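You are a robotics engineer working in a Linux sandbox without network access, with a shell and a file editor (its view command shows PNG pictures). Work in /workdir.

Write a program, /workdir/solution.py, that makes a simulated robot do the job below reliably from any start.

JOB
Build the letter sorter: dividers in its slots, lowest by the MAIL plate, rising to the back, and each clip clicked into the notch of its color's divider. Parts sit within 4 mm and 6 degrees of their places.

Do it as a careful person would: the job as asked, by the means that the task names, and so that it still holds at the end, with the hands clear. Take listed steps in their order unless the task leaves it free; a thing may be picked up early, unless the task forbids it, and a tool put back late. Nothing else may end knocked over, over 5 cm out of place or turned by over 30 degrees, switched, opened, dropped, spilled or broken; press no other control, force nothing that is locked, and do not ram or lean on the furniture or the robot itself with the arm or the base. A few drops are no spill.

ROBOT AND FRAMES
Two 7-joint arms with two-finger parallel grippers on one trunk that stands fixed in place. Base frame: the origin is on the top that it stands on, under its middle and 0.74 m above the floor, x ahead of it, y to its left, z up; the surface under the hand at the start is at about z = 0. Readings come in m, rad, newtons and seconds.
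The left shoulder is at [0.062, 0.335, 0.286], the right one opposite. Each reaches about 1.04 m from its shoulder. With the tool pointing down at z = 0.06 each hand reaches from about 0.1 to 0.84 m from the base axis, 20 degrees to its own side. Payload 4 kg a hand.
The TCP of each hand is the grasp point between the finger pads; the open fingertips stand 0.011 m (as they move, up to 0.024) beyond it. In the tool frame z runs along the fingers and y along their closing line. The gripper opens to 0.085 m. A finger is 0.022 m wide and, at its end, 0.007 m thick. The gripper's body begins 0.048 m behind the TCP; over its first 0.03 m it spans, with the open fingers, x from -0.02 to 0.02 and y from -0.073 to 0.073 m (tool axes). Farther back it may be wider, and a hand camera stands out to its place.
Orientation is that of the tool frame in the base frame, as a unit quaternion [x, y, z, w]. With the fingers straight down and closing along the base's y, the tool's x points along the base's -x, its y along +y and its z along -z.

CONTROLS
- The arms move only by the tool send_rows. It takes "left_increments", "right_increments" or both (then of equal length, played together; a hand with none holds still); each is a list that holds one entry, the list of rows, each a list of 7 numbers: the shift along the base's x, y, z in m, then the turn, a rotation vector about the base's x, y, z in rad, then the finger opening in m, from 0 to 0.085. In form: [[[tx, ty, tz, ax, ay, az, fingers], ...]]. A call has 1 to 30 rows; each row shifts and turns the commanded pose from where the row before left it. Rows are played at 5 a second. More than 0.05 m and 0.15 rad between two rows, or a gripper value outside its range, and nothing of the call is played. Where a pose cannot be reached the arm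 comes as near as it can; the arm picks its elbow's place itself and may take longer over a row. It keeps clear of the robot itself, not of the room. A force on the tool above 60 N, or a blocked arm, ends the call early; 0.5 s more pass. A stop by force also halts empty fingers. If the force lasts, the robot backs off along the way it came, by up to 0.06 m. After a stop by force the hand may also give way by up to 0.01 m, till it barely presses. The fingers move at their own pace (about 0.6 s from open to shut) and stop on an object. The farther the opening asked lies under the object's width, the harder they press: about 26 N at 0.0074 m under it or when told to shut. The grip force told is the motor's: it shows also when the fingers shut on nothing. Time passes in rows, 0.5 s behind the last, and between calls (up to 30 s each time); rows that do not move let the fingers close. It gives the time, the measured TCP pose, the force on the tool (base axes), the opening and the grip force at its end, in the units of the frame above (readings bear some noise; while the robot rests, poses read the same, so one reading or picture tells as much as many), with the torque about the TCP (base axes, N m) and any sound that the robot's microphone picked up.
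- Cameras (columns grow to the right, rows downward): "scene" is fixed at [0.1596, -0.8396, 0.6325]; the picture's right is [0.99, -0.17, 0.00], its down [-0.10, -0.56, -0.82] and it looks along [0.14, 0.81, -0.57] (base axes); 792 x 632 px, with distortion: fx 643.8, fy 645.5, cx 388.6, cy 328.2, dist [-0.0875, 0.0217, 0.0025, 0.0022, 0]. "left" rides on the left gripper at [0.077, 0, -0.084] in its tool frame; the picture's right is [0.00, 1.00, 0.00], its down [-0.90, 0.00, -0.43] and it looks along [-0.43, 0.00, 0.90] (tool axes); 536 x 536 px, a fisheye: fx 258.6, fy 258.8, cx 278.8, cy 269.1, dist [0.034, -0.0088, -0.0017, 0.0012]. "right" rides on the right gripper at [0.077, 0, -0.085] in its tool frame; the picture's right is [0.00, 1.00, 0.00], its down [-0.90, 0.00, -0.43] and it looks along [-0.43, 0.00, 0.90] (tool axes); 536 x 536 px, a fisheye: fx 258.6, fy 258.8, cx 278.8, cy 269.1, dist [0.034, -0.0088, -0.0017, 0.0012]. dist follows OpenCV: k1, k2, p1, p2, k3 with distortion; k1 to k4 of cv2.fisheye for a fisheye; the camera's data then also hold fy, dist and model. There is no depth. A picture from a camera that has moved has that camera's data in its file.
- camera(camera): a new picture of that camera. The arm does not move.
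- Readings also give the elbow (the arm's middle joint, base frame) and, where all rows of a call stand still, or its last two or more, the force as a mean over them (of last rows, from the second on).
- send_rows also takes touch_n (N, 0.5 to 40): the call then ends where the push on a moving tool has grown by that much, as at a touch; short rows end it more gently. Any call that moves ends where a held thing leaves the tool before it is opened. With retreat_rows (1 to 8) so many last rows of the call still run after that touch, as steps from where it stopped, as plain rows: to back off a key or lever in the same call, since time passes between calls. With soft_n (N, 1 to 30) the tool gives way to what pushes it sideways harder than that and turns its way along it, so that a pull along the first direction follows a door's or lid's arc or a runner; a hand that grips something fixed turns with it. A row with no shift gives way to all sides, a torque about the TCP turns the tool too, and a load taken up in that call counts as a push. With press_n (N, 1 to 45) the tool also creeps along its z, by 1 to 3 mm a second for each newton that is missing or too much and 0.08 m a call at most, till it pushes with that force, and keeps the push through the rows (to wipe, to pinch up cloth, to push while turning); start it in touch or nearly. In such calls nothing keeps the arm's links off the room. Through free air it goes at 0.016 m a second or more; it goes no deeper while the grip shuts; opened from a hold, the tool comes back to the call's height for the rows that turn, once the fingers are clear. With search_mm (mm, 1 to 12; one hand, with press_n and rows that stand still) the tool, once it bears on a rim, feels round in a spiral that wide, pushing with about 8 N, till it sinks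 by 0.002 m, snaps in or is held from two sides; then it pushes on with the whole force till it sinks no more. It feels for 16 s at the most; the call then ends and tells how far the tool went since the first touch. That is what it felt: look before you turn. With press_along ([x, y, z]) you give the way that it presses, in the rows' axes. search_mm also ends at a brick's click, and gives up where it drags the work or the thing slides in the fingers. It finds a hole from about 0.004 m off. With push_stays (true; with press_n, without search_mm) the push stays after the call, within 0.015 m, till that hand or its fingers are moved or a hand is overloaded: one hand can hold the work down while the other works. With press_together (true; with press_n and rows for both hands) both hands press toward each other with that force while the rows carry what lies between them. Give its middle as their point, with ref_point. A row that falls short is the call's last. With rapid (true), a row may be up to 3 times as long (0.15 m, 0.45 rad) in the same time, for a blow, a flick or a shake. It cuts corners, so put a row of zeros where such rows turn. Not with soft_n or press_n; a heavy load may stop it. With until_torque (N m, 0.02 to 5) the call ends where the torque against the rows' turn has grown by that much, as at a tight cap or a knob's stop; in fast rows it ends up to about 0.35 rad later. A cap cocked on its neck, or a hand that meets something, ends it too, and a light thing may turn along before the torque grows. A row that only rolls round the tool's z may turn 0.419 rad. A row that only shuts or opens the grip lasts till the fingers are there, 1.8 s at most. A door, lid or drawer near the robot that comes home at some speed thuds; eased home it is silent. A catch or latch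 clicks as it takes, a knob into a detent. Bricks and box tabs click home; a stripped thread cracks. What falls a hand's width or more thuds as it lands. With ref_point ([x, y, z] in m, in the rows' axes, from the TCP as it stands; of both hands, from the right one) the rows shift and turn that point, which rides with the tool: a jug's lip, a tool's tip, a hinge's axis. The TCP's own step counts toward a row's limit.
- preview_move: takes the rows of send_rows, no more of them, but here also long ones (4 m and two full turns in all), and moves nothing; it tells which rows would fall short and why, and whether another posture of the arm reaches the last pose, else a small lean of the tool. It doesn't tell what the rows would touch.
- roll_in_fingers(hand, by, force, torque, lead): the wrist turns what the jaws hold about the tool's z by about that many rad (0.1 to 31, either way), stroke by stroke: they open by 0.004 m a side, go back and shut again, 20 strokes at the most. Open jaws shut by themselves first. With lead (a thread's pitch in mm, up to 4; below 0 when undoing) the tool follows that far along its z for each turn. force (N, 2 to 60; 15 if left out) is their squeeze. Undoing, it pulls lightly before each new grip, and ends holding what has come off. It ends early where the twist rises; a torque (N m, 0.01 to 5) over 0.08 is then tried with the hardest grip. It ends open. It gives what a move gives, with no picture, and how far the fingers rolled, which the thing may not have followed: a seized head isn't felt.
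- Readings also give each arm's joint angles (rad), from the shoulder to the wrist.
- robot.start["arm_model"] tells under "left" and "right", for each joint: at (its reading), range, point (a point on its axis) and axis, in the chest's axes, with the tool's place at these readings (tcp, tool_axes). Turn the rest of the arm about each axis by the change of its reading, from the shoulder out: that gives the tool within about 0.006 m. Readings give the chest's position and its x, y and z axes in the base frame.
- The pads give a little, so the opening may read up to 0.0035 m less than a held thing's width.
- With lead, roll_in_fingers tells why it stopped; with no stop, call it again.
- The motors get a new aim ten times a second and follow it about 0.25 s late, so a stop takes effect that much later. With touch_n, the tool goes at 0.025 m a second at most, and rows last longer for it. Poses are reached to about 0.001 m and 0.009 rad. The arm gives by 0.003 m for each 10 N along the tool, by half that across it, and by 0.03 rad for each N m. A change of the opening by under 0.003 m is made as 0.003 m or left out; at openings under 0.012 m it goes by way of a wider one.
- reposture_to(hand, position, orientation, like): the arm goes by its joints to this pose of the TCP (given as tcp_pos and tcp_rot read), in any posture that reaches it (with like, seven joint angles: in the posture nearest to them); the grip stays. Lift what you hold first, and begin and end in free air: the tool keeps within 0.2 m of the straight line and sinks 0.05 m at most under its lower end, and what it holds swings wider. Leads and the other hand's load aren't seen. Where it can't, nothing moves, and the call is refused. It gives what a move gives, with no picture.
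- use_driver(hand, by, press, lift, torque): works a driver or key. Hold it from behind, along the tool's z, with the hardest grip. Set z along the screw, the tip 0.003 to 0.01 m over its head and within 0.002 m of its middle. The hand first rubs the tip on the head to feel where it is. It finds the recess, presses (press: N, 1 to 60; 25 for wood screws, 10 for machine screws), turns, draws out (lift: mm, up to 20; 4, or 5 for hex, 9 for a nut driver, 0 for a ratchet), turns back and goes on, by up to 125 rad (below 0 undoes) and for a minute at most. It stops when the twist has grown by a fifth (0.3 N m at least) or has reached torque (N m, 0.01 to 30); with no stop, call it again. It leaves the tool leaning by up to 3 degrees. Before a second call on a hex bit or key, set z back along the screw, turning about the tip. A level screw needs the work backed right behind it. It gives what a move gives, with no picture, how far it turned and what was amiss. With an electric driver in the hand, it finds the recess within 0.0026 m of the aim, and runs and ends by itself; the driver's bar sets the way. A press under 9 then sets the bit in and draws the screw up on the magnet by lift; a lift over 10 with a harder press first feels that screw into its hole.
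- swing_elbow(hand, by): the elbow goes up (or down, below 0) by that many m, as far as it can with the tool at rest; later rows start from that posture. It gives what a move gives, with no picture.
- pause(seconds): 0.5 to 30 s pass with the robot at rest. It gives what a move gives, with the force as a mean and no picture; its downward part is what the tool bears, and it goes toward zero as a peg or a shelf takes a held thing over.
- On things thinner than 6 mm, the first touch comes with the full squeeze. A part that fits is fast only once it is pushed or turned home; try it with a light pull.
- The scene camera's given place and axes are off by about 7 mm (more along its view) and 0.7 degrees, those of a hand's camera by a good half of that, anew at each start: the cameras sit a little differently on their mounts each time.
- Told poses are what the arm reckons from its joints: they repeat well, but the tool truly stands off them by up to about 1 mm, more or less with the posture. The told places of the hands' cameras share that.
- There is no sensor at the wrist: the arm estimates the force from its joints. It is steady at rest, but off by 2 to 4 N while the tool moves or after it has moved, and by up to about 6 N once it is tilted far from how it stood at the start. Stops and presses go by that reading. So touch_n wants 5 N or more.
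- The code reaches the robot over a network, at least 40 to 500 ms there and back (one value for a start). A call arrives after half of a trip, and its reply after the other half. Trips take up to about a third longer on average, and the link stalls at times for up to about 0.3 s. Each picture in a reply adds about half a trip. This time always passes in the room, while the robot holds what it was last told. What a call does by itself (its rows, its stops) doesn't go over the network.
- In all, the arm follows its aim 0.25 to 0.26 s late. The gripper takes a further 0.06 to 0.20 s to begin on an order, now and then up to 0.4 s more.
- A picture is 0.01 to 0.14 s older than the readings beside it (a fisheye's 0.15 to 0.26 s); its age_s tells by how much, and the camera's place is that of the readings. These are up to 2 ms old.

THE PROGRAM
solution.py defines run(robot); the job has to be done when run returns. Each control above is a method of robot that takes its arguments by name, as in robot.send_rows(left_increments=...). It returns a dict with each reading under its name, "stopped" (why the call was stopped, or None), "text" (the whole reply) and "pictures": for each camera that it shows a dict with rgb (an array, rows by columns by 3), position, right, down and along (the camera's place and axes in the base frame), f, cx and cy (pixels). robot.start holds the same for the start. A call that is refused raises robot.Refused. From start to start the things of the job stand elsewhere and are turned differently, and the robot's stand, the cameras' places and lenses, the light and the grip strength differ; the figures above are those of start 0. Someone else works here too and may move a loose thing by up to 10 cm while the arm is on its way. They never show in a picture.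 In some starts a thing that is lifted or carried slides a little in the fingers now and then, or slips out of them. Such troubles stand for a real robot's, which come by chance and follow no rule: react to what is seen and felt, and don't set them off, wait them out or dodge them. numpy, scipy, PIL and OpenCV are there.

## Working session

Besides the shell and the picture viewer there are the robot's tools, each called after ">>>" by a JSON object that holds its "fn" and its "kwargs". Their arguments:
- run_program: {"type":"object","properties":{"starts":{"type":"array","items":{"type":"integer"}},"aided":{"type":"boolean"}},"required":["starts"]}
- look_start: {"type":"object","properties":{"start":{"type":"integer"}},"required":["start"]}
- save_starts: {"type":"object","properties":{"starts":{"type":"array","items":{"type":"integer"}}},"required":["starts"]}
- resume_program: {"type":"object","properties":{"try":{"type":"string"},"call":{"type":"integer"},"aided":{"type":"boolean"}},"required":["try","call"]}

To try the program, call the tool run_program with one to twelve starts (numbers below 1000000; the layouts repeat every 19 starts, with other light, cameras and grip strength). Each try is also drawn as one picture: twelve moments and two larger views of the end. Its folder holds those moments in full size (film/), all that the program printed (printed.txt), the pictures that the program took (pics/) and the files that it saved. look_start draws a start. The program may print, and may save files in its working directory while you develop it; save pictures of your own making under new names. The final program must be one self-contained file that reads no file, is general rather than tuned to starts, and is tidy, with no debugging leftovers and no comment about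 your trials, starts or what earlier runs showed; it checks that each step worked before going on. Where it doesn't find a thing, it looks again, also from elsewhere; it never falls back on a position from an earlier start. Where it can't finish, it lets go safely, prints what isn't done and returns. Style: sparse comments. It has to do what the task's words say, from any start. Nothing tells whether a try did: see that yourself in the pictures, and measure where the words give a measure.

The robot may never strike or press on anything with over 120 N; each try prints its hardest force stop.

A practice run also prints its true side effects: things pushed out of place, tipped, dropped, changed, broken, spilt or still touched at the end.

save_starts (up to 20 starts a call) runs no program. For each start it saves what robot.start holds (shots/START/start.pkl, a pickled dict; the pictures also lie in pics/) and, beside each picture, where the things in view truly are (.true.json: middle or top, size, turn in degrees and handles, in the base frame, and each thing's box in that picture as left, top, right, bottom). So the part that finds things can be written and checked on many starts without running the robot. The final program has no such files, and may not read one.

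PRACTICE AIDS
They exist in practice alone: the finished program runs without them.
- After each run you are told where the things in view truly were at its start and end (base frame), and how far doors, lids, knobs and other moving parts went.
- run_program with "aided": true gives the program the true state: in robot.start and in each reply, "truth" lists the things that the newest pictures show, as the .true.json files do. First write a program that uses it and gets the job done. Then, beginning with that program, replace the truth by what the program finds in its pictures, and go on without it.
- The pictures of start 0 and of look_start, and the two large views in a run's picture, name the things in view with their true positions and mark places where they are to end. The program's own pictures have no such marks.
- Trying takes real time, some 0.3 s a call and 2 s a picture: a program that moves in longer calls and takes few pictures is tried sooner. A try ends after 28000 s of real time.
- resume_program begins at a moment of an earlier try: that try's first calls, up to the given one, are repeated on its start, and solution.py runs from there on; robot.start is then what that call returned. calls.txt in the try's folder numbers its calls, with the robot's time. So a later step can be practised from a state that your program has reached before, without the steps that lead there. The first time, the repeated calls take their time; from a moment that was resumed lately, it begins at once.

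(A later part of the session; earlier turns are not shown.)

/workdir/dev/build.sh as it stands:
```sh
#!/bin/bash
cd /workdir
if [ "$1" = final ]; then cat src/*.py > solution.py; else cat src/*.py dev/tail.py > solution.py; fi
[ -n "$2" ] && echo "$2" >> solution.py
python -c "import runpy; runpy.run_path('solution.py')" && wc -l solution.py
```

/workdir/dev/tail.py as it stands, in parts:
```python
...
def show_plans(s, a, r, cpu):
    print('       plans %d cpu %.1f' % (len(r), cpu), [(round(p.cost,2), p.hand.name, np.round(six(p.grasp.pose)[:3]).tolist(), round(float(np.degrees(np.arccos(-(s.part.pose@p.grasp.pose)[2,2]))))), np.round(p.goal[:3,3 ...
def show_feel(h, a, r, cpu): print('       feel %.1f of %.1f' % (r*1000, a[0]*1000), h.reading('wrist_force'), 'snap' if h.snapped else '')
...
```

```bash
cd /workdir; cat src/5_hand.py src/6_grasps.py
```

```text
# ---------------------------------------------------------------- moving a hand

def ball_centers(poses, balls):
    return balls[:, :3] @ np.swapaxes(poses[..., :3, :3], -1, -2) + poses[..., None, :3, 3]


def bottom(poses, balls):
    """The height of the lowest point of the balls, for each tool pose."""
    return (ball_centers(poses, balls)[..., 2] - balls[:, 3]).min(-1)


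class Hand:
    def __init__(self, name, cell):
        start = cell.robot.start
        self.name, self.cell, self.robot = name, cell, cell.robot
        self.arm = Arm(start["arm_model"][name], np.array(start["chest position"]))
        self.opening = OPEN
        self.held, self.hold, self.origin, self.span = None, None, None, None
        self.correction, self.calibrated, self.snapped = np.eye(4), False, False
        self.mounts = [inverse(self.pose) @ camera_pose(start["pictures"][name])]
        side = np.sign(self.arm.points[0, 1])
        homes = np.array([shift(0.42, 0.45 * side, 0.34) @ turn(Z, spin) @ DOWN for spin in range(0, 360, 45)])
        q, good = self.arm.solve(homes, self.arm.seeds(homes)[:, 2])
        self.home = q[np.where(good, self.arm.strain(q) + 0.1 * np.abs(q[:, 6]), np.inf).argmin()]

    def reading(self, key):
        return self.cell.reply[f"{self.name}_{key}"]

    @property
    def other(self):
        return next(hand for hand in self.cell.hands if hand is not self)

    @property
    def q(self):
        return np.array(self.reading("joint angles"))

    @property
    def width(self):
        return self.reading("gripper_width")

    @property
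    def pose(self):
        return frame(Rotation.from_quat(self.reading("tcp_rot")).as_matrix(), self.reading("tcp_pos"))

    @property
    def mount(self):
        return squared(np.mean(self.mounts, 0))

    def nudge(self, motion):
        self.correction = self.correction @ motion

    def load(self):
        return self.held.balls(self.hold) if self.held else np.zeros((0, 4))

    def arm_balls(self, q=None):
        links = self.arm.link_centers(self.arm.forward(self.q if q is None else q)[0])[0]
        return np.vstack([self.arm.pedestal, np.c_[links, self.arm.radii]])

    def body(self, parked=False):
        """Balls that the other arm keeps away from."""
        q, pose = (self.home, self.arm.forward(self.home)[2][0]) if parked else (self.q, self.pose)
        return np.vstack([self.arm_balls(q), placed(pose, np.vstack([HULL, self.load()]) + (0, 0, 0, 0.02))])

    def room(self, q, tool, other):
        """The least spare room in each posture, beyond the margins kept from the robot itself and the wall."""
        points, _, poses = self.arm.forward(q)
        links, radii = self.arm.link_centers(points), self.arm.radii
        fixed = np.vstack([TRUNK, other])
        own = np.vstack([fixed, self.arm.pedestal])
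        tips = ball_centers(poses, tool)
        shaft = ball_centers(poses, np.array([(0, 0, -back, 0) for back in (0.04, 0.1, 0.16)]))
        upper_arm = np.linalg.norm(tips[:, :, None] - links[:, None, 4:12], axis=-1) - tool[:, 3, None]
        return np.min([ball_gaps(tips, tool[:, 3], own) - 0.01, upper_arm.min((1, 2)) - 0.075,
                       ball_gaps(shaft, np.zeros(3), self.other.arm.pedestal) - 0.075,
                       ball_gaps(links[:, 4:-9], radii[4:-9], fixed) - 0.022,
                       ball_gaps(links[:, -9:], radii[-9:], own) - 0.024,
                       (links[:, 8:, 2] - radii[8:]).min(1) - 0.1,
                       (SIDE_ROOM - links[..., 1] - radii).min(1), (SIDE_ROOM - tips[..., 1] - tool[:, 3]).min(1)], 0)

    def postures(self, poses, other, lift=0.0, near=None):
        """For each pose the best posture above it, clear of the desk's things if it can be, and its cost."""
        seeds = self.arm.seeds(poses)
        count = seeds.shape[1]
        targets = np.repeat(poses, count, 0)
        rises = np.maximum(SAFE_HEIGHT - bottom(targets, HULL), lift)
        q, good = self.arm.solve(targets, seeds.reshape(-1, 7))
        cost, alive = np.where(good, 0.0, np.inf), np.flatnonzero(good)
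        for share in (0, 0.25, 0.5, 0.75, 1):
            if not len(alive):
                break
            raised = targets[alive]
            raised[:, 2, 3] += share * rises[alive]
            moved, good = self.arm.solve(raised, q[alive], 6)
            strain = self.arm.strain(moved)
            good &= (np.abs(moved - q[alive]).max(1) < 0.7) & np.isfinite(strain) & (self.room(moved, HULL, other) > 0)
            cost[alive[~good]] += np.inf if share <= 0.5 else 2.5 - 2 * share
            alive = alive[good]
            q[alive], cost[alive] = moved[good], np.maximum(cost[alive], strain[good])
        if near is not None:
            cost += 0.12 * np.abs(q - near).max(1)
        best = cost.reshape(-1, count).argmin(1) + count * np.arange(len(poses))
        return q[best], cost[best]

    def passable(self, a, b, tool, other):
        """Whether the straight joint move keeps off the robot and, but near its ends, above all on the desk."""
        q = np.linspace(a, b, 4 + int(np.abs(b - a).max() / 0.06))
        poses = self.arm.forward(q)[2]
        path = poses[:, :3, 3]
        if np.linalg.norm(path - np.linspace(path[0], path[-1], len(q)), axis=1).max() > 0.17:
            return False
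        if path[:, 2].min() < min(path[0, 2], path[-1, 2]) - 0.04:
            return False
        room = self.room(q, tool, other)
        if (room < min(0, room[0], room[-1]) - 0.002).any():
            return False
        low = bottom(poses, tool)
        needed = [low[end] - 0.004 + 0.3 * np.linalg.norm(path[:, :2] - path[end, :2], axis=1) for end in (0, -1)]
        gaps = (self.cell.gaps(ball_centers(poses, tool)) - tool[:, 3]).min(1)
        return bool((low >= np.minimum(SAFE_HEIGHT - 0.006, np.min(needed, 0))).all()
                    and (gaps >= min(0.008, gaps[0], gaps[-1]) - 0.002).all())

    def routes(self, goal):
        """Chains of postures to the goal whose straight joint moves touch nothing, shortest first."""
        tool, other, start = np.vstack([HULL, self.load()]), self.other.body(), self.q
        if self.passable(start, goal, tool, other):
            yield [goal]
        seeds, poses = [], []
        for share in (0, 0.5, 1):
            q = start + share * (goal - start)
            pose = self.arm.forward(q)[2][0]
            x, y, z = pose[:3, 3]
            for place in ((x, y, z + 0.06), (x, y, max(z, 0.33)), (x + 0.08, 0.85 * y, max(z, 0.3)),
                          (0.4, 0.7 * y, 0.32), (0.4, 0.5 * (y + self.arm.points[0, 1]), 0.38)):
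                seeds.append(q)
                poses.append(frame(pose[:3, :3], place))
        vias, good = self.arm.solve(np.array(poses), seeds)
        vias = vias[good & np.isfinite(self.arm.strain(vias)) & (self.room(vias, tool, other) > 0)]
        nodes, known = [start, goal, self.home, *vias], {}
        inner = range(2, len(nodes))
        chains = [(0, *middle, 1) for size in (1, 2) for middle in itertools.permutations(inner, size)]
        chains.sort(key=lambda chain: sum(np.abs(nodes[a] - nodes[b]).max() + 0.3 for a, b in zip(chain, chain[1:])))
        for chain in chains:
            for leg in zip(chain, chain[1:]):
                if leg not in known:
                    known[leg] = self.passable(nodes[leg[0]], nodes[leg[1]], tool, other)
                if not known[leg]:
                    break
            else:
                yield [nodes[k] for k in chain[1:]]

    def travel(self, goal):
        """Go to a posture through free air; False where there is no way."""
        for _ in range(3):
            for route in itertools.islice(self.routes(goal), 5):
                done = len(list(itertools.takewhile(self.reposture, route)))
                if done == len(route):
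                    return True
                if done:
                    break
            else:
                return False
        return False

    def park(self):
        return np.abs(self.q - self.home).max() < 0.3 or self.travel(self.home)

    def reposture(self, q):
        pose = self.arm.forward(q)[2][0]
        try:
            self.cell.reply = self.robot.reposture_to(
                hand=self.name, position=pose[:3, 3].tolist(), like=q.tolist(),
                orientation=Rotation.from_matrix(pose[:3, :3]).as_quat().tolist())
        except self.robot.Refused:
            return False
        if self.cell.reply["stopped"]:
            raise Trouble(f"the {self.name} arm was stopped: {self.cell.reply['stopped']}")
        self.check_grip()
        return True

    def rows(self, move, spin=(0, 0, 0), step=0.015):
        count = int(np.ceil(max(np.linalg.norm(move) / step, np.linalg.norm(spin) / 0.1, 1)))
        return [[*(np.r_[move, spin] / count).tolist(), float(self.opening)]] * count

    def rows_to(self, pose, step=0.015):
        now = self.pose
        return self.rows(pose[:3, 3] - now[:3, 3], rotation_between(now, pose), step)

    def send(self, rows, **options):
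        """Play rows; returns why they were stopped, if they were."""
        for first in range(0, len(rows), 30):
            self.cell.reply = self.robot.send_rows(**{f"{self.name}_increments": [rows[first:first + 30]]}, **options)
            self.snapped |= "snap" in self.cell.reply["text"]
            self.check_grip()
            if self.cell.reply["stopped"]:
                return self.cell.reply["stopped"]
        return None

    def can_reach(self, pose):
        preview = self.robot.preview_move(**{f"{self.name}_increments": [self.rows_to(pose)[:30]]})
        return "fall short" not in preview["text"]

    def approach(self, pose):
        """Move to a pose where nothing should be in the way, ready to stop at a touch."""
        for _ in range(2):
            if not self.send(self.rows_to(pose), touch_n=8) or distance(self.pose, pose) < 0.002:
                return
        raise Trouble(f"the {self.name} hand met something on its way")

    def settle(self, pose, point=(0, 0, 0)):
        """Take up what is left of the way to a pose, as judged at a point of the tool's frame."""
        for _ in range(5):
            miss = carry(self.pose, point) - carry(pose, point)
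            if np.linalg.norm(miss) < 0.0005 and np.linalg.norm(rotation_between(self.pose, pose)) < 0.005:
                return
            self.send(self.rows_to(pose))

    def feel_down(self, depth):
        """Sink straight down till something is touched; returns how far the hand went."""
        height = self.pose[2, 3]
        self.send(self.rows(-depth * Z, step=0.003), touch_n=6)
        return height - self.pose[2, 3]

    def press(self, forces):
        """Push straight down, harder each time, till a snap is heard."""
        for force in forces:
            if not self.snapped:
                self.send(self.rows((0, 0, 0)) * 8, press_n=force, press_along=[0, 0, -1])

    def hover(self, poses, lift=0.0):
        """Go above the handiest of the tool poses."""
        if not self.other.park():
            raise Trouble(f"the {self.other.name} arm is in the way")
        q, cost = self.postures(np.array(poses), self.other.body(), lift, near=self.q)
        if not any(np.isfinite(cost[k]) and self.travel(q[k]) for k in np.argsort(cost)):
            raise Trouble(f"the {self.name} hand finds no way to its goal")

    def lift(self, height):
        self.send(self.rows(height * Z))

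    def rise(self):
        """Go straight up till the hand and its load are above all on the desk, as far as the arm reaches."""
        needed = SAFE_HEIGHT - bottom(self.pose, np.vstack([HULL, self.load()]))
        q, reached = self.q[None], 0
        for height in np.linspace(0, needed, 9)[1:] if needed > 0.002 else ():
            q, good = self.arm.solve((shift(0, 0, height) @ self.pose)[None], q, 8)
            if not good[0] or q[0, 3] < 0.3:
                break
            reached = height
        if reached:
            self.lift(reached)

    def set_opening(self, opening):
        if opening != self.opening:
            self.opening = opening
            self.send(self.rows((0, 0, 0)) * 2)

    def grip(self, part, span):
        self.set_opening(0.0)
        if not -0.0025 < self.width - span < 0.0012:
            self.set_opening(span + 0.012)
            raise Trouble(f"the fingers did not close on the {part.name}")
        self.held, self.hold, self.origin, self.span = part, inverse(self.pose) @ part.pose, self.pose, span

    def check_grip(self):
        if self.held and self.width < self.span - 0.003:
            part, self.held = self.held, None
            raise Trouble(f"the {part.name} slipped out of the fingers")

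    def release(self, margin):
        self.held.put(self.pose @ self.hold)
        self.held = None
        self.set_opening(self.span + margin)

    def picture(self):
        self.cell.reply = self.robot.pause(seconds=0.5)
        self.check_grip()
        picture = self.robot.camera(camera=self.name)["pictures"][self.name]
        self.mounts.append(inverse(self.pose) @ camera_pose(picture))
        view = View(picture, self)
        if self.held:
            self.held.put(view.tool @ self.hold)
        return view

    def look(self, eye, points, spins=range(0, 360, 30)):
        """Bring the camera to `eye` so that it shows the points, and take a picture; None if it can't."""
        self.set_opening(OPEN)
        eye, mount, tool = np.asarray(eye, float), self.mount, gripper_balls(OPEN)
        sight = unit(np.mean(points, 0) - eye)
        lean = np.degrees(np.arccos(-sight[2]))
        poses, costs = [], []
        for spin, share in itertools.product(spins, (0, 0.3, 0.6, 0.9)):
            pose = turn(unit(np.cross(-Z, sight)), share * lean) @ turn(Z, spin) @ DOWN
            pose[:3, 3] = eye - pose[:3, :3] @ mount[:3, 3]
            local = carry(inverse(pose), points)
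            rays = unit(carry(inverse(mount), local))
            hidden = np.maximum(np.clip((0.7 - rays[:, 2]) / 0.2, 0, 1), behind_balls(mount[:3, 3], local, tool))
            if hidden.mean() < 0.4 and bottom(pose, HULL) > SAFE_HEIGHT - 0.03:
                poses.append(pose)
                costs.append(5 * hidden.mean() + share * lean / 200)
        if not poses:
            return None
        q, cost = self.postures(np.array(poses), self.other.body(), near=self.q)
        cost += costs
        for k in np.argsort(cost)[:3]:
            if np.isfinite(cost[k]) and self.travel(q[k]):
                return self.picture()
        return None


# ---------------------------------------------------------------- choosing grasps

Grasp = namedtuple("Grasp", "pose span cost")
Plan = namedtuple("Plan", "cost hand grasp hover goal")


def pinch(tip, spin, tilt, span, cost, rest=np.eye(4)):
    """A grasp from above with the fingertips' middle at `tip`; `rest` is the part's turn from a level frame."""
    pose = shift(tip) @ turn(Z, spin) @ turn(Y, tilt) @ DOWN @ shift(0, 0, -fingertip(span))
    return Grasp(inverse(rest) @ pose, span, cost)


def corner_drop(tilt):
    """How far a tilted finger's lower corner hangs below the middle of its tip."""
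    return FINGER_WIDTH / 2 * abs(np.sin(np.radians(tilt)))


LYING = turn(X, 90)
DIVIDER_GRASPS = [pinch((along, 0, -depth), spin, tilt, DIVIDER_THICKNESS, 14 * abs(along) + abs(tilt) / 60 + extra)
                  for along in (0, -0.034, 0.034, -0.05, 0.05, -0.066, 0.066) for spin in (0, 180)
                  for tilt in (0, -12, 12, -24, 24, -36, 36) for depth, extra in ((0.029, 0), (0.021, 0.2))]
TOP_GRASPS = [pinch((0, 0, -0.001), spin, tilt, CLIP_SIZE[1], abs(tilt) / 25)
              for spin in (0, 180) for tilt in (0, -10, 10, -20, 20)]
PUSHES = [pinch((0, 0, CLIP_SIZE[2] / 2), spin, 0, 0.0, 0) for spin in (0, 180)]
# Taken by its ends with the hand leaning to the closed side, a lying clip can be set upright by a quarter turn.
UPRIGHT_GRASPS = [pinch((0, 0.009 - corner_drop(90 - tilt), corner_drop(tilt) - 0.005), 90 * side, -tilt * side,
                        CLIP_SIZE[0], 0, LYING) for side in (-1, 1) for tilt in (38, 45, 52)]


def shifting_grasps(stands):
    rest, width, height = (np.eye(4), *CLIP_SIZE[1:]) if stands else (LYING, *CLIP_SIZE[:0:-1])
    return [pinch((0, 0, corner_drop(tilt) + 0.003 - height / 2), spin, tilt, CLIP_SIZE[0] if spin % 180 else width,
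                  abs(tilt) / 100, rest) for spin in range(0, 360, 90) for tilt in (0, -15, 15, -30, 30)]


class Planner:
    """Weighs the ways to take a part and bring it somewhere."""

    def __init__(self, cell, part):
        self.cell, self.part = cell, part

    def crowding(self, tools, opening, but):
        """A cost for how near the gripper comes to other things as it sinks to each pose."""
        balls = gripper_balls(opening)
        centers = ball_centers(tools, balls)
        cost = 25 * np.clip(0.035 - bottom(tools, HULL[HULL[:, 2] < -0.08]), 0, None)
        parts, clutter = np.full((2, len(tools)), np.inf)
        for height in (0, 0.01, 0.02, 0.035, 0.05, 0.07, 0.09, 0.11):
            parts = np.minimum(parts, (self.cell.part_gaps(centers + height * Z, but) - balls[:, 3]).min(1))
            clutter = np.minimum(clutter, (self.cell.clutter.gaps(centers + height * Z) - balls[:, 3]).min(1))
        cost += 120 * np.clip(0.008 - parts, 0, None) + 100 * np.clip(0.018 - clutter, 0, None)
        return np.where((parts > 0.0005) & (clutter > -0.008) & (bottom(tools, balls) > 0.0005), cost, np.inf)

    def costs(self, poses, grasps, but=()):
        """The cost and the posture above for each hand, pose of the part and grasp."""
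        tools = np.array(poses)[:, None] @ np.array([grasp.pose for grasp in grasps])
        spans = np.array([grasp.span for grasp in grasps])
        crowding = np.zeros(tools.shape[:2])
        for span in set(spans):
            chosen = tools[:, spans == span].reshape(-1, 4, 4)
            crowding[:, spans == span] = self.crowding(chosen, span + SPARE, [self.part, *but]).reshape(len(poses), -1)
        free = np.isfinite(crowding)
        cost, hovers = np.full((2, *free.shape), np.inf), np.zeros((2, *free.shape, 7))
        lift = SAFE_HEIGHT - (poses[0][2, 3] + self.part.middle[2] - self.part.size[2] / 2)
        for k, hand in enumerate(self.cell.hands if free.any() else ()):
            hovers[k, free], cost[k, free] = hand.postures(tools[free], hand.other.body(parked=True), lift)
        return cost + crowding, hovers

    def plans(self, grasps, goals, onward=0.0, but=()):
        """The plans, cheapest first; `onward` is what it costs to go on from each goal."""
        take, hovers = self.costs([self.part.pose], grasps, but)
        usable = np.flatnonzero(np.isfinite(take[:, 0]).any(0))
        worthy = np.flatnonzero(np.isfinite(onward + np.zeros(len(goals))))
        if not len(usable) or not len(worthy):
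            return []
        total = self.costs(goals[worthy], [grasps[k] for k in usable], but)[0] + take[:, :, usable]
        total += (onward + np.zeros(len(goals)))[worthy, None]
        plans = [Plan(total[h, :, column].min() + grasps[k].cost, hand, grasps[k], hovers[h, 0, k],
                      goals[worthy[total[h, :, column].argmin()]])
                 for h, hand in enumerate(self.cell.hands) for column, k in enumerate(usable)]
        return sorted((plan for plan in plans if np.isfinite(plan.cost)), key=lambda plan: plan.cost)

    def readiness(self, poses, grasps):
        return (self.costs(poses, grasps)[0] + [grasp.cost for grasp in grasps]).min((0, 2))

    def spots(self, stands, count):
        rest = shift(0, 0, CLIP_SIZE[2] / 2) if stands else shift(0, 0, CLIP_SIZE[1] / 2) @ LYING
        others = [part for part in self.cell.parts() if part is not self.part]
        return np.array([shift(*spot, 0) @ turn(Z, yaw) @ rest for yaw in range(0, 360, 30)
                         for spot in self.cell.clutter.spots(self.part.pose[:3, 3], others, count)])

    def clip_plans(self, divider):
        """A standing clip goes to its divider and a lying one upright, unless it had better be shifted first."""
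        clip = self.part
        for count in (5, 16):
            goals = self.spots(True, count)
            if clip.stands:
                plans = self.plans(TOP_GRASPS, clip.seats(divider), but=[divider])
            else:
                plans = self.plans(UPRIGHT_GRASPS, goals, self.readiness(goals, TOP_GRASPS)) if len(goals) else []
            if len(goals) and (not plans or plans[0].cost > 2):
                goals = self.spots(clip.stands, count)
                onward = 2 + self.readiness(goals, TOP_GRASPS if clip.stands else UPRIGHT_GRASPS)
                plans += self.plans(shifting_grasps(clip.stands), goals, onward)
            if plans:
                break
        return sorted(plans, key=lambda plan: plan.cost)
```

```bash
cd /workdir; cat src/7_job.py
```

```text
# ---------------------------------------------------------------- the job

SURVEY_EYES = {"right": ((0.45, -0.42), (0.25, -0.42), (0.3, -0.25), (0.45, -0.14), (0.19, -0.1)),
               "left": ((0.45, 0.42), (0.27, 0.38), (0.45, 0.16), (0.2, 0.1))}
SURVEY_DETOURS = ((0, 0), (0.02, 0.04), (-0.02, -0.04), (0.04, -0.03), (-0.03, 0.03))
CALIBRATION_EYES = (((0, -0.11, 0.2), 0), ((-0.06, 0, 0.2), -90), ((0.02, 0.12, 0.19), 180), ((0.06, 0, 0.2), 90))
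SIDESTEPS = (0, 0, 0.001, -0.001, 0.002, -0.002)
ROUNDS = 14


class Cell:
    """The robot, what it knows of the desk, and the steps of the job."""

    def __init__(self, robot):
        self.robot, self.reply = robot, robot.start
        self.hands = [Hand("right", self), Hand("left", self)]
        self.base, self.front, self.clutter = None, None, None
        self.dividers, self.clips = [], {}

    def parts(self):
        return [part for part in (self.base, *self.dividers, *self.clips.values()) if part]

    def part_gaps(self, points, but=()):
        return box_gaps([part.box() for part in self.parts() if part not in but], points)

    def gaps(self, points):
        gaps = self.part_gaps(points, [part for hand in self.hands if hand.held for part in hand.held.family()])
        return np.minimum(gaps, self.clutter.gaps(points)) if self.clutter else gaps

    def undone(self):
        """What the last survey and the steps since have left to do."""
        seated = {divider.color: divider for divider in self.base.carried} if self.base else {}
        clipped = {color for color, divider in seated.items() if any(c.is_home(divider) for c in divider.carried)}
        return ([f"the {color} divider is not in its slot" for color in COLORS if color not in seated]
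                + [f"the {color} clip is not clicked on" for color in COLORS if color not in clipped])

    # ------------------------------------------------------------ looking

    def overview(self, hand, eyes, detour):
        views = []
        for x, y in np.add(eyes, SURVEY_DETOURS[detour % len(SURVEY_DETOURS)]):
            patch = [(across, y + along, 0.03) for across in (0.16, 0.28, 0.4) for along in (-0.2, -0.07, 0.07, 0.2)]
            views.append(hand.look((x, y, 0.35), patch))
        hand.park()
        return [view for view in views if view]

    def survey(self, detour):
        """Look over the desk and take all that is known about it from these pictures."""
        self.hands[1].park()
        views = [view for hand in self.hands for view in self.overview(hand, SURVEY_EYES[hand.name], detour)]
        self.base, self.dividers, self.clips = None, [], {}
        if self.front is None:
            self.calibrate(views)
        self.dividers = find_dividers(views)
        self.find_sorter(views, self.dividers)
        for divider in self.dividers:
            if divider.is_home(self.base):
                self.base.take(divider)
            clip = Clip(divider.color, np.eye(4))
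            clip.put(clip.seat(divider) @ shift(0, 0, 0.002))
            if fit(views, [clip], self.parts(), {clip: leeway((3, 1, 4), (1, 3, 1))}, 6)[0] > 0.5:
                divider.carried.append(clip)
                self.clips[divider.color] = clip
        for color in COLORS:
            self.clips[color] = self.clips.get(color) or find_clip(views, color, self.parts())
        self.clutter = Clutter(views, self.parts())

    def find_sorter(self, views, dividers):
        base = find_base(views, dividers)
        if not base:
            raise Trouble("the base is not to be seen")
        if base.pose[:3, 1] @ (-X if self.front is None else self.front) > 0:
            base.nudge(turn(Z, 180))
        self.base = base

    def calibrate(self, survey_views):
        """Find how each camera really sits on its hand, and which side of the base bears the MAIL plate."""
        self.find_sorter(survey_views, [])
        base, votes = self.base, 0
        slots = [(x, y, BASE_SIZE[2]) for x in (-0.06, 0, 0.06) for y in SLOT_PLACES]
        for hand in self.hands:
            views = [hand.look(carry(base.pose, eye), carry(base.pose, slots), heading(base.pose) + np.arange(60, 121, 30) + spin)
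                     for eye, spin in CALIBRATION_EYES]
            views = [view for view in views if view]
            hand.park()
            hand.correction = np.eye(4)
            free = {base: leeway((10, 10, 0.2), (0, 0, 5)), hand: leeway(5, 0.5)}
            base.put(level(base.pose, 0))
            fit(views, [base], [], free, 16)
            share = fit(views, [base], [], free | {view: leeway(0.3, 0.05) for view in views}, 4, ["slot"])[0]
            if len(views) < 2 or share < 0.7:
                raise Trouble("the base moved while it was measured")
            votes += sum(plate_vote(view, base.pose) - plate_vote(view, base.pose @ turn(Z, 180)) for view in views)
        if abs(votes) < 0.2:
            raise Trouble("the MAIL plate is not to be seen")
        self.front = -np.sign(votes) * base.pose[:3, 1]

    def locate(self, hand, part, room):
        if fit([hand.picture()], [part], self.parts(), {part: room}, 14)[0] < FOUND:
            raise Trouble(f"the {part.name} is not where it was")

    def locate_sorter(self, view, side=None):
        """Match the sorter to a hand's view and, if given, to the other hand's view from the side."""
        views, free = [view], {self.base: leeway((8, 8, 0.7), (0, 0, 3))}
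        if side:
            views.append(side)
            free[side] = leeway(0.7, 0.1)
        members = [self.base, *self.base.carried]
        fit(views, members, self.parts(), free, 12)
        free.update({divider: leeway((0.5, 1.5, 0.1), (0.3, 0, 0.4)) for divider in self.base.carried})
        if np.mean(fit(views, members, self.parts(), free, 6)) < FOUND:
            raise Lost("the sorter is not where it was")

    def locate_held(self, hand, views, slide):
        """Find how the part sits in the fingers, where it may have slid or swung; the hand's own view comes first."""
        part, tool = hand.held, views[0].tool
        grip = shift(0, 0, 0.012)
        results = []
        for down, swing in ((0, 0), (slide, 0), (0, 10), (0, -10), (slide, 20), (slide, -20), (2 * slide, 0)):
            part.put(tool @ grip @ shift(0, 0, down) @ turn(Y, swing) @ inverse(grip) @ hand.hold)
            share = fit(views, [part], self.parts(), {part: leeway((8, 0.5, 8), (0.1, 10, 0.3))}, 14)[0]
            results.append((share, inverse(tool) @ part.pose))
            if share > 0.7:
                break
        share, hold = max(results, key=lambda result: result[0])
        if share < FOUND:
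            raise Trouble(f"the {part.name} is not to be seen in the fingers")
        hand.hold = hold
        part.put(tool @ hold)

    def side_view(self, hand, part):
        """The free hand's view of a held part and of the slot below it."""
        base = self.base.pose
        away = np.sign(base[0, 1])
        beside = np.sign(base[1, 0] * hand.arm.points[0, 1])
        points = np.vstack([part.corners(), carry(base, [(x, 0, BASE_SIZE[2]) for x in (-0.07, 0.07)])])
        for along, out, up in ((0.04, 0.2, 0.19), (0.1, 0.21, 0.2), (0.05, 0.26, 0.22), (0.14, 0.26, 0.24)):
            view = hand.look(carry(base, (beside * along, away * out, up)), points)
            if view:
                return view
        raise Trouble(f"the {hand.name} hand finds no place to watch from")

    # ------------------------------------------------------------ handling

    def pick(self, part, plans, room):
        """Take a part by the first plan that works out, and lift it clear."""
        for plan in plans[:6]:
            hand = plan.hand
            hand.set_opening(plan.grasp.span + SPARE)
            if hand.other.park() and hand.travel(plan.hover):
                self.locate(hand, part, room)
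                if hand.can_reach(part.pose @ plan.grasp.pose):
                    break
        else:
            raise Trouble(f"no hand can take the {part.name}")
        clear = part.corners()[:, 2].max() + 0.008 - bottom(part.pose @ plan.grasp.pose, gripper_balls(hand.opening))
        hand.approach(shift(0, 0, clear) @ part.pose @ plan.grasp.pose)
        self.locate(hand, part, room)
        hand.settle(shift(0, 0, clear) @ part.pose @ plan.grasp.pose)
        hand.approach(part.pose @ plan.grasp.pose)
        hand.settle(part.pose @ plan.grasp.pose)
        hand.grip(part, plan.grasp.span)
        hand.rise()
        return plan

    def set_down(self, hand, goal):
        """Put the held part on the desk, or back where it came from, with the tool at the goal."""
        hand.hover([goal], SAFE_HEIGHT - bottom(goal, hand.load()))
        hand.approach(shift(0, 0, 0.03) @ goal)
        hand.settle(shift(0, 0, 0.03) @ goal)
        hand.feel_down(0.04)
        hand.release(SPARE)
        hand.rise()

    def over_seat(self, hand, carrier, aside, height):
        """The tool pose that puts the held part over its seat."""
        hand.held.put(hand.pose @ hand.hold)
        return shift(aside * self.base.pose[:3, 1] + height * Z) @ hand.held.seat(carrier) @ inverse(hand.hold)

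    def bring(self, hand, carrier):
        """Carry the held part above its seat; a sorter that was moved meanwhile is looked for anew."""
        for detour in range(3):
            seats = hand.held.seats(carrier)
            hand.hover(seats @ inverse(hand.hold), SAFE_HEIGHT - bottom(seats[0] @ inverse(hand.hold), hand.load()))
            try:
                return self.locate_sorter(hand.picture())
            except Lost:
                hand.park()
                self.follow_sorter(hand.other, detour)
        raise Trouble("the sorter is not to be found again")

    def follow_sorter(self, hand, detour):
        x, y = self.base.pose[:2, 3]
        views = self.overview(hand, [(x + 0.22, y - 0.08), (x + 0.22, y + 0.08), (x + 0.05, y), (x - 0.03, y)], detour)
        seated = [divider.color for divider in self.base.carried]
        base = find_base(views, [divider for divider in find_dividers(views) if divider.color in seated])
        if base:
            self.base.put(base.pose @ turn(Z, 180 * (base.pose[:3, 1] @ self.front > 0)))

    def seat_divider(self, divider):
        plans = Planner(self, divider).plans(DIVIDER_GRASPS, divider.seats(self.base))
        hand = self.pick(divider, plans, leeway((2, 8, 0.5), (0.2, 0.2, 4))).hand
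        self.bring(hand, self.base)
        side = None
        for aside in SIDESTEPS:
            hand.approach(self.over_seat(hand, self.base, 0.011, TONGUE_HEIGHT + 0.02))
            side = hand.other.picture() if side else self.side_view(hand.other, divider)
            own = hand.picture()
            self.locate_sorter(own, side)
            self.locate_held(hand, [own, side], 0.01)
            hand.approach(self.over_seat(hand, self.base, aside, TONGUE_HEIGHT + 0.006))
            hand.settle(self.over_seat(hand, self.base, aside, TONGUE_HEIGHT + 0.0025),
                        carry(hand.hold, (0, 0, -divider.height)))
            if hand.feel_down(TONGUE_HEIGHT + 0.008) > TONGUE_HEIGHT - 0.001:
                break
            hand.lift(0.015)
        else:
            raise Trouble(f"the {divider.name} does not go into its slot")
        hand.release(0.01)
        hand.other.park()
        hand.rise()
        divider.put(divider.seat(self.base))
        self.base.take(divider)

    def mount_clip(self, clip, divider):
        for _ in range(5):
            room = on_desk(clip)
            plan = self.pick(clip, Planner(self, clip).clip_plans(divider), room)
            if clip in divider.carried:
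                divider.carried.remove(clip)
            if plan.goal[2, 3] > BASE_SIZE[2]:
                return self.click_on(plan.hand, clip, divider)
            self.set_down(plan.hand, plan.goal @ inverse(plan.hand.hold))
            clip.put(plan.goal @ shift(0, 0, 0))
        raise Trouble(f"the {clip.name} does not come upright")

    def click_on(self, hand, clip, divider):
        sleeve = NOTCH_DEPTH + CHANNEL_DEPTH
        self.bring(hand, divider)
        hand.snapped = False
        for aside in SIDESTEPS:
            hand.approach(self.over_seat(hand, divider, 0, sleeve + 0.01))
            view = hand.picture()
            self.locate_held(hand, [view], 0.005)
            self.locate_sorter(view)
            hand.settle(self.over_seat(hand, divider, aside, sleeve + 0.002))
            if hand.feel_down(sleeve + 0.003) > CHANNEL_DEPTH - 0.003:
                break
            hand.lift(0.008)
        else:
            raise Trouble(f"the {clip.name} does not go onto its divider")
        hand.press((17, 23, 29))
        hand.release(0.006)
        hand.rise()
        divider.carried.append(clip)
        if not hand.snapped:
            raise Trouble(f"the {clip.name} did not click")
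        clip.put(clip.seat(divider))

    def push_home(self, clip, divider):
        """Push with shut fingers on a clip that sits over its notch but has not clicked."""
        hand = self.hands[0]
        hand.set_opening(0.0)
        hand.hover([clip.pose @ push.pose for push in PUSHES])
        self.locate_sorter(hand.picture())
        goal = max((level(clip.pose, clip.pose[2, 3] + 0.005) @ push.pose for push in PUSHES),
                   key=lambda pose: pose[:3, 0] @ hand.pose[:3, 0])
        hand.approach(goal)
        hand.settle(goal)
        hand.snapped = False
        hand.feel_down(0.012)
        hand.press((18, 27, 36))
        hand.rise()

    def back_off(self):
        """Put down what is held and bring both hands clear."""
        for hand in sorted(self.hands, key=lambda hand: hand.held is not None):
            try:
                hand.rise()
                if hand.held:
                    self.set_down(hand, hand.origin)
                hand.park()
            except Trouble as trouble:
                print(f"While backing off: {trouble}.")

    def work(self):
        """Do what the last survey leaves to do; the clips wait till a survey shows all dividers in place."""
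        if len(self.dividers) < len(COLORS):
            raise Trouble("not all dividers are to be seen")
        loose = [divider for divider in self.dividers if divider not in self.base.carried]
        for divider in loose:
            self.seat_divider(divider)
        for divider in () if loose else self.dividers:
            clip = self.clips[divider.color]
            if not clip:
                raise Trouble(f"the {divider.color} clip is not to be seen")
            if clip not in divider.carried or np.linalg.norm((clip.pose - clip.seat(divider))[:2, 3]) > 0.0025:
                self.mount_clip(clip, divider)
            elif not clip.is_home(divider):
                self.push_home(clip, divider)


def run(robot):
    cell = Cell(robot)
    for detour in range(ROUNDS):
        try:
            cell.survey(detour)
            if not cell.undone():
                print("The letter sorter is built.")
                return
            cell.work()
        except Trouble as trouble:
            print(f"Looking again: {trouble}.")
        cell.back_off()
    print("Not done: " + ("; ".join(cell.undone()) or "the last check") + ".")
```

```bash
cd /workdir; sed -i 's/\[2,2\]))))), np.round(p.goal/[2,2])))), np.round(p.goal/' dev/tail.py; dev/build.sh dev "ROUNDS=4"; git add src dev; git commit -qm "first draft" ; echo ok
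```

```text
1540 solution.py
okbash: git: command not found
bash: git: command not found
```

>>> {"fn": "run_program", "kwargs": {"starts": [0]}}

```text
start 0: the program ran to its end; ended at 599 s after 305 calls; force stops 0; side effects: none; picture: runs/014_start0/film.png
truly, at the start (base frame, m): red striped divider middle [0.203, -0.107, 0.038], turned -102.0 degrees; yellow striped divider middle [0.165, 0.323, 0.046], turned -89.0 degrees; green striped divider middle [0.225, 0.324, 0.054], turned -89.0 degrees; blue striped divider middle [0.261, -0.12, 0.062], turned -102.0 degrees; red label clip middle [0.252, -0.286, 0.007], turned 34.0 degrees; yellow label clip middle [0.171, -0.353, 0.007], turned 90.0 degrees; green label clip middle [0.25, -0.398, 0.007], turned 123.0 degrees; blue label clip middle [0.196, -0.269, 0.007], turned -107.0 degrees; button of the blue pen middle [0.423, -0.374, 0.121], slid to -0.0 (shut 0.0, open 0.006); button of the side black pen middle [0.397, -0.397, 0.12], slid to -0.0 (shut 0.0, open 0.006); button of the front black pen middle [0.352, -0.379, 0.127], slid to -0.0 (shut 0.0, open 0.006); button of the rear black pen middle [0.417, -0.334, 0.121], slid to -0.0 (shut 0.0, open 0.006); teal marker cap middle [0.397, -0.328, 0.117], turned -164.0 degrees; green highlighter cap middle [0.361, -0.345, 0.107], turned -163.0 degrees; blue pen middle [0.387, -0.372, 0.061], turned 152.0 degrees; black pen middle [0.397, -0.364, 0.06], turned 144.0 degrees
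truly, at the end (base frame, m): red striped divider middle [0.17, 0.09, 0.042], turned -90.0 degrees; yellow striped divider middle [0.198, 0.09, 0.05], turned 90.0 degrees; green striped divider middle [0.226, 0.09, 0.058], turned -90.0 degrees; blue striped divider middle [0.254, 0.09, 0.066], turned -90.0 degrees; red label clip middle [0.252, -0.286, 0.007], turned 34.0 degrees; yellow label clip middle [0.171, -0.353, 0.007], turned 90.0 degrees; green label clip middle [0.25, -0.398, 0.007], turned 123.0 degrees; blue label clip middle [0.196, -0.269, 0.007], turned -107.0 degrees; button of the side black pen middle [0.397, -0.397, 0.12], slid to -0.0 (shut 0.0, open 0.006); button of the blue pen middle [0.423, -0.374, 0.121], slid to -0.0 (shut 0.0, open 0.006); button of the front black pen middle [0.352, -0.379, 0.127], slid to -0.0 (shut 0.0, open 0.006); button of the rear black pen middle [0.417, -0.334, 0.121], slid to -0.0 (shut 0.0, open 0.006); teal marker cap middle [0.397, -0.328, 0.117], turned -164.0 degrees; green highlighter cap middle [0.361, -0.345, 0.107], turned -163.0 degrees; blue pen middle [0.387, -0.372, 0.061], turned 152.0 degrees; black pen middle [0.397, -0.364, 0.06], turned 144.0 degrees
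truly, parts that move: button of the blue pen slides from 0 (shut) to 6 (open) mm: -0 at the start, -0 to -0 on the way, -0 at the end; button of the side black pen slides from 0 (shut) to 6 (open) mm: -0 at the start, -0 to -0 on the way, -0 at the end; button of the front black pen slides from 0 (shut) to 6 (open) mm: -0 at the start, -0 to -0 on the way, -0 at the end; button of the rear black pen slides from 0 (shut) to 6 (open) mm: -0 at the start, -0 to -0 on the way, -0 at the end; near louvred closet door turns from 0 (shut) to 75 (open) degrees: -0 at the start, -0 to -0 on the way, -0 at the end
p.float64(0.42), 'left', [0.0, 0.0, 3.0], 0, [0.25, 0.09, 0.12])]
      fit#36 [50] blue divider 0.75 [3.4, -1.5, -0.0, -0.1, -0.0, -0.3]
      fit#37 [51] blue divider 0.60 [0.4, 0.4, -0.0, -0.1, -0.0, 0.2]
       settle [-1.0, -0.5, 0.0, -0.4, 0.4, -0.3]
       settle [0.1, 0.3, 0.2, 0.0, -0.0, 0.2]
       grip left 0.0039 22.1 [-0.9, 1.1, 2.1]
   506 bring left base
      fit#38 [52] base 0.30 [-0.2, 0.6, -0.0, 0.0, -0.0, -0.6]; red divider 0.65 [0.6, -0.6, -0.0, -0.0, -0.0, -0.6]; yellow divider 0.76 [-0.3, 0.6, -0.0, 0.0, -0.0, -0.6]; green divider 0.75 [0.0, -0.6, -0.0, -0.0, 0.0, -0.6]
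      fit#39 [52] base 0.32 [0.0, -0.1, -0.0, 0.0, -0.0, 0.0]; red divider 0.65 [0.0, 0.0, -0.0, 0.0, -0.0, -0.0]; yellow divider 0.76 [-0.1, 0.1, -0.0, 0.1, 0.0, -0.1]; green divider 0.75 [-0.2, 0.3, -0.0, -0.2, 0.0, 0.2]
       no look right [0.41 0.05 0.19]
       no look right [ 0.42 -0.01  0.2 ]
      fit#40 [54, 53] base 0.90 [-0.8, -0.7, 0.3, 0.0, 0.0, -0.1]; red divider 0.85 [0.8, 0.7, 0.3, -0.0, -0.0, -0.1]; yellow divider 0.53 [-0.8, -0.7, 0.3, 0.0, -0.0, -0.1]; green divider 0.63 [0.8, 0.7, 0.3, 0.0, 0.0, -0.1]
      fit#41 [54, 53] base 0.91 [-0.0, 0.1, -0.0, 0.0, 0.0, 0.1]; red divider 0.85 [-0.0, 0.2, -0.0, 0.0, 0.0, -0.1]; yellow divider 0.54 [0.2, -0.1, -0.0, -0.0, 0.0, -0.1]; green divider 0.63 [0.2, -0.2, -0.0, -0.0, -0.0, 0.0]
      fit#42 [54, 53] blue divider 0.73 [-4.3, 0.5, -0.4, 0.0, 0.1, -0.4]
       settle [-0.4, -0.4, 0.1, 0.0, -0.4, 0.1]
       feel 16.9 of 23.0 [-0.4, 1.3, 1.0] 
   536 back_off 
   599 surveyed cpu 16 views..63 corr [[-2.7, 4.4, -7.1, 0.0, 0.0, 0.0], [5.3, -0.4, 2.0, -0.1, 0.0, -0.4]]
        base  [213.6  91.2   0.5] yaw -90.5 up [0. 0. 1.] ['blue divider']
        yellow divider 0.081 [197.   92.3  88.8] yaw 89.5 up [-0.  0.  1.] []
        blue divider 0.113 [253.5  92.3 122.1] yaw 89.8 up [ 0. -0.  1.] []
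        red clip  [ 252.5 -285.6    7.3] yaw 33.7 up [-0.  1. -0.] []
        yellow clip  [ 170.5 -352.7    6.9] yaw 89.9 up [-0.  1. -0.] []
        green clip  [ 250.6 -398.1    7.6] yaw 121.9 up [ 0.  1. -0.] []
        blue clip  [ 195.6 -268.4    6.8] yaw -106.6 up [0. 1. 0.] []
Looking again: not all dividers are to be seen.
   599 back_off 
Not done: the red divider is not in its slot; the yellow divider is not in its slot; the green divider is not in its slot; the red clip is not clicked on; the yellow clip is not clicked on; the green clip is not clicked on; the blue clip is not clicked on.
cpu 55.134336672
```

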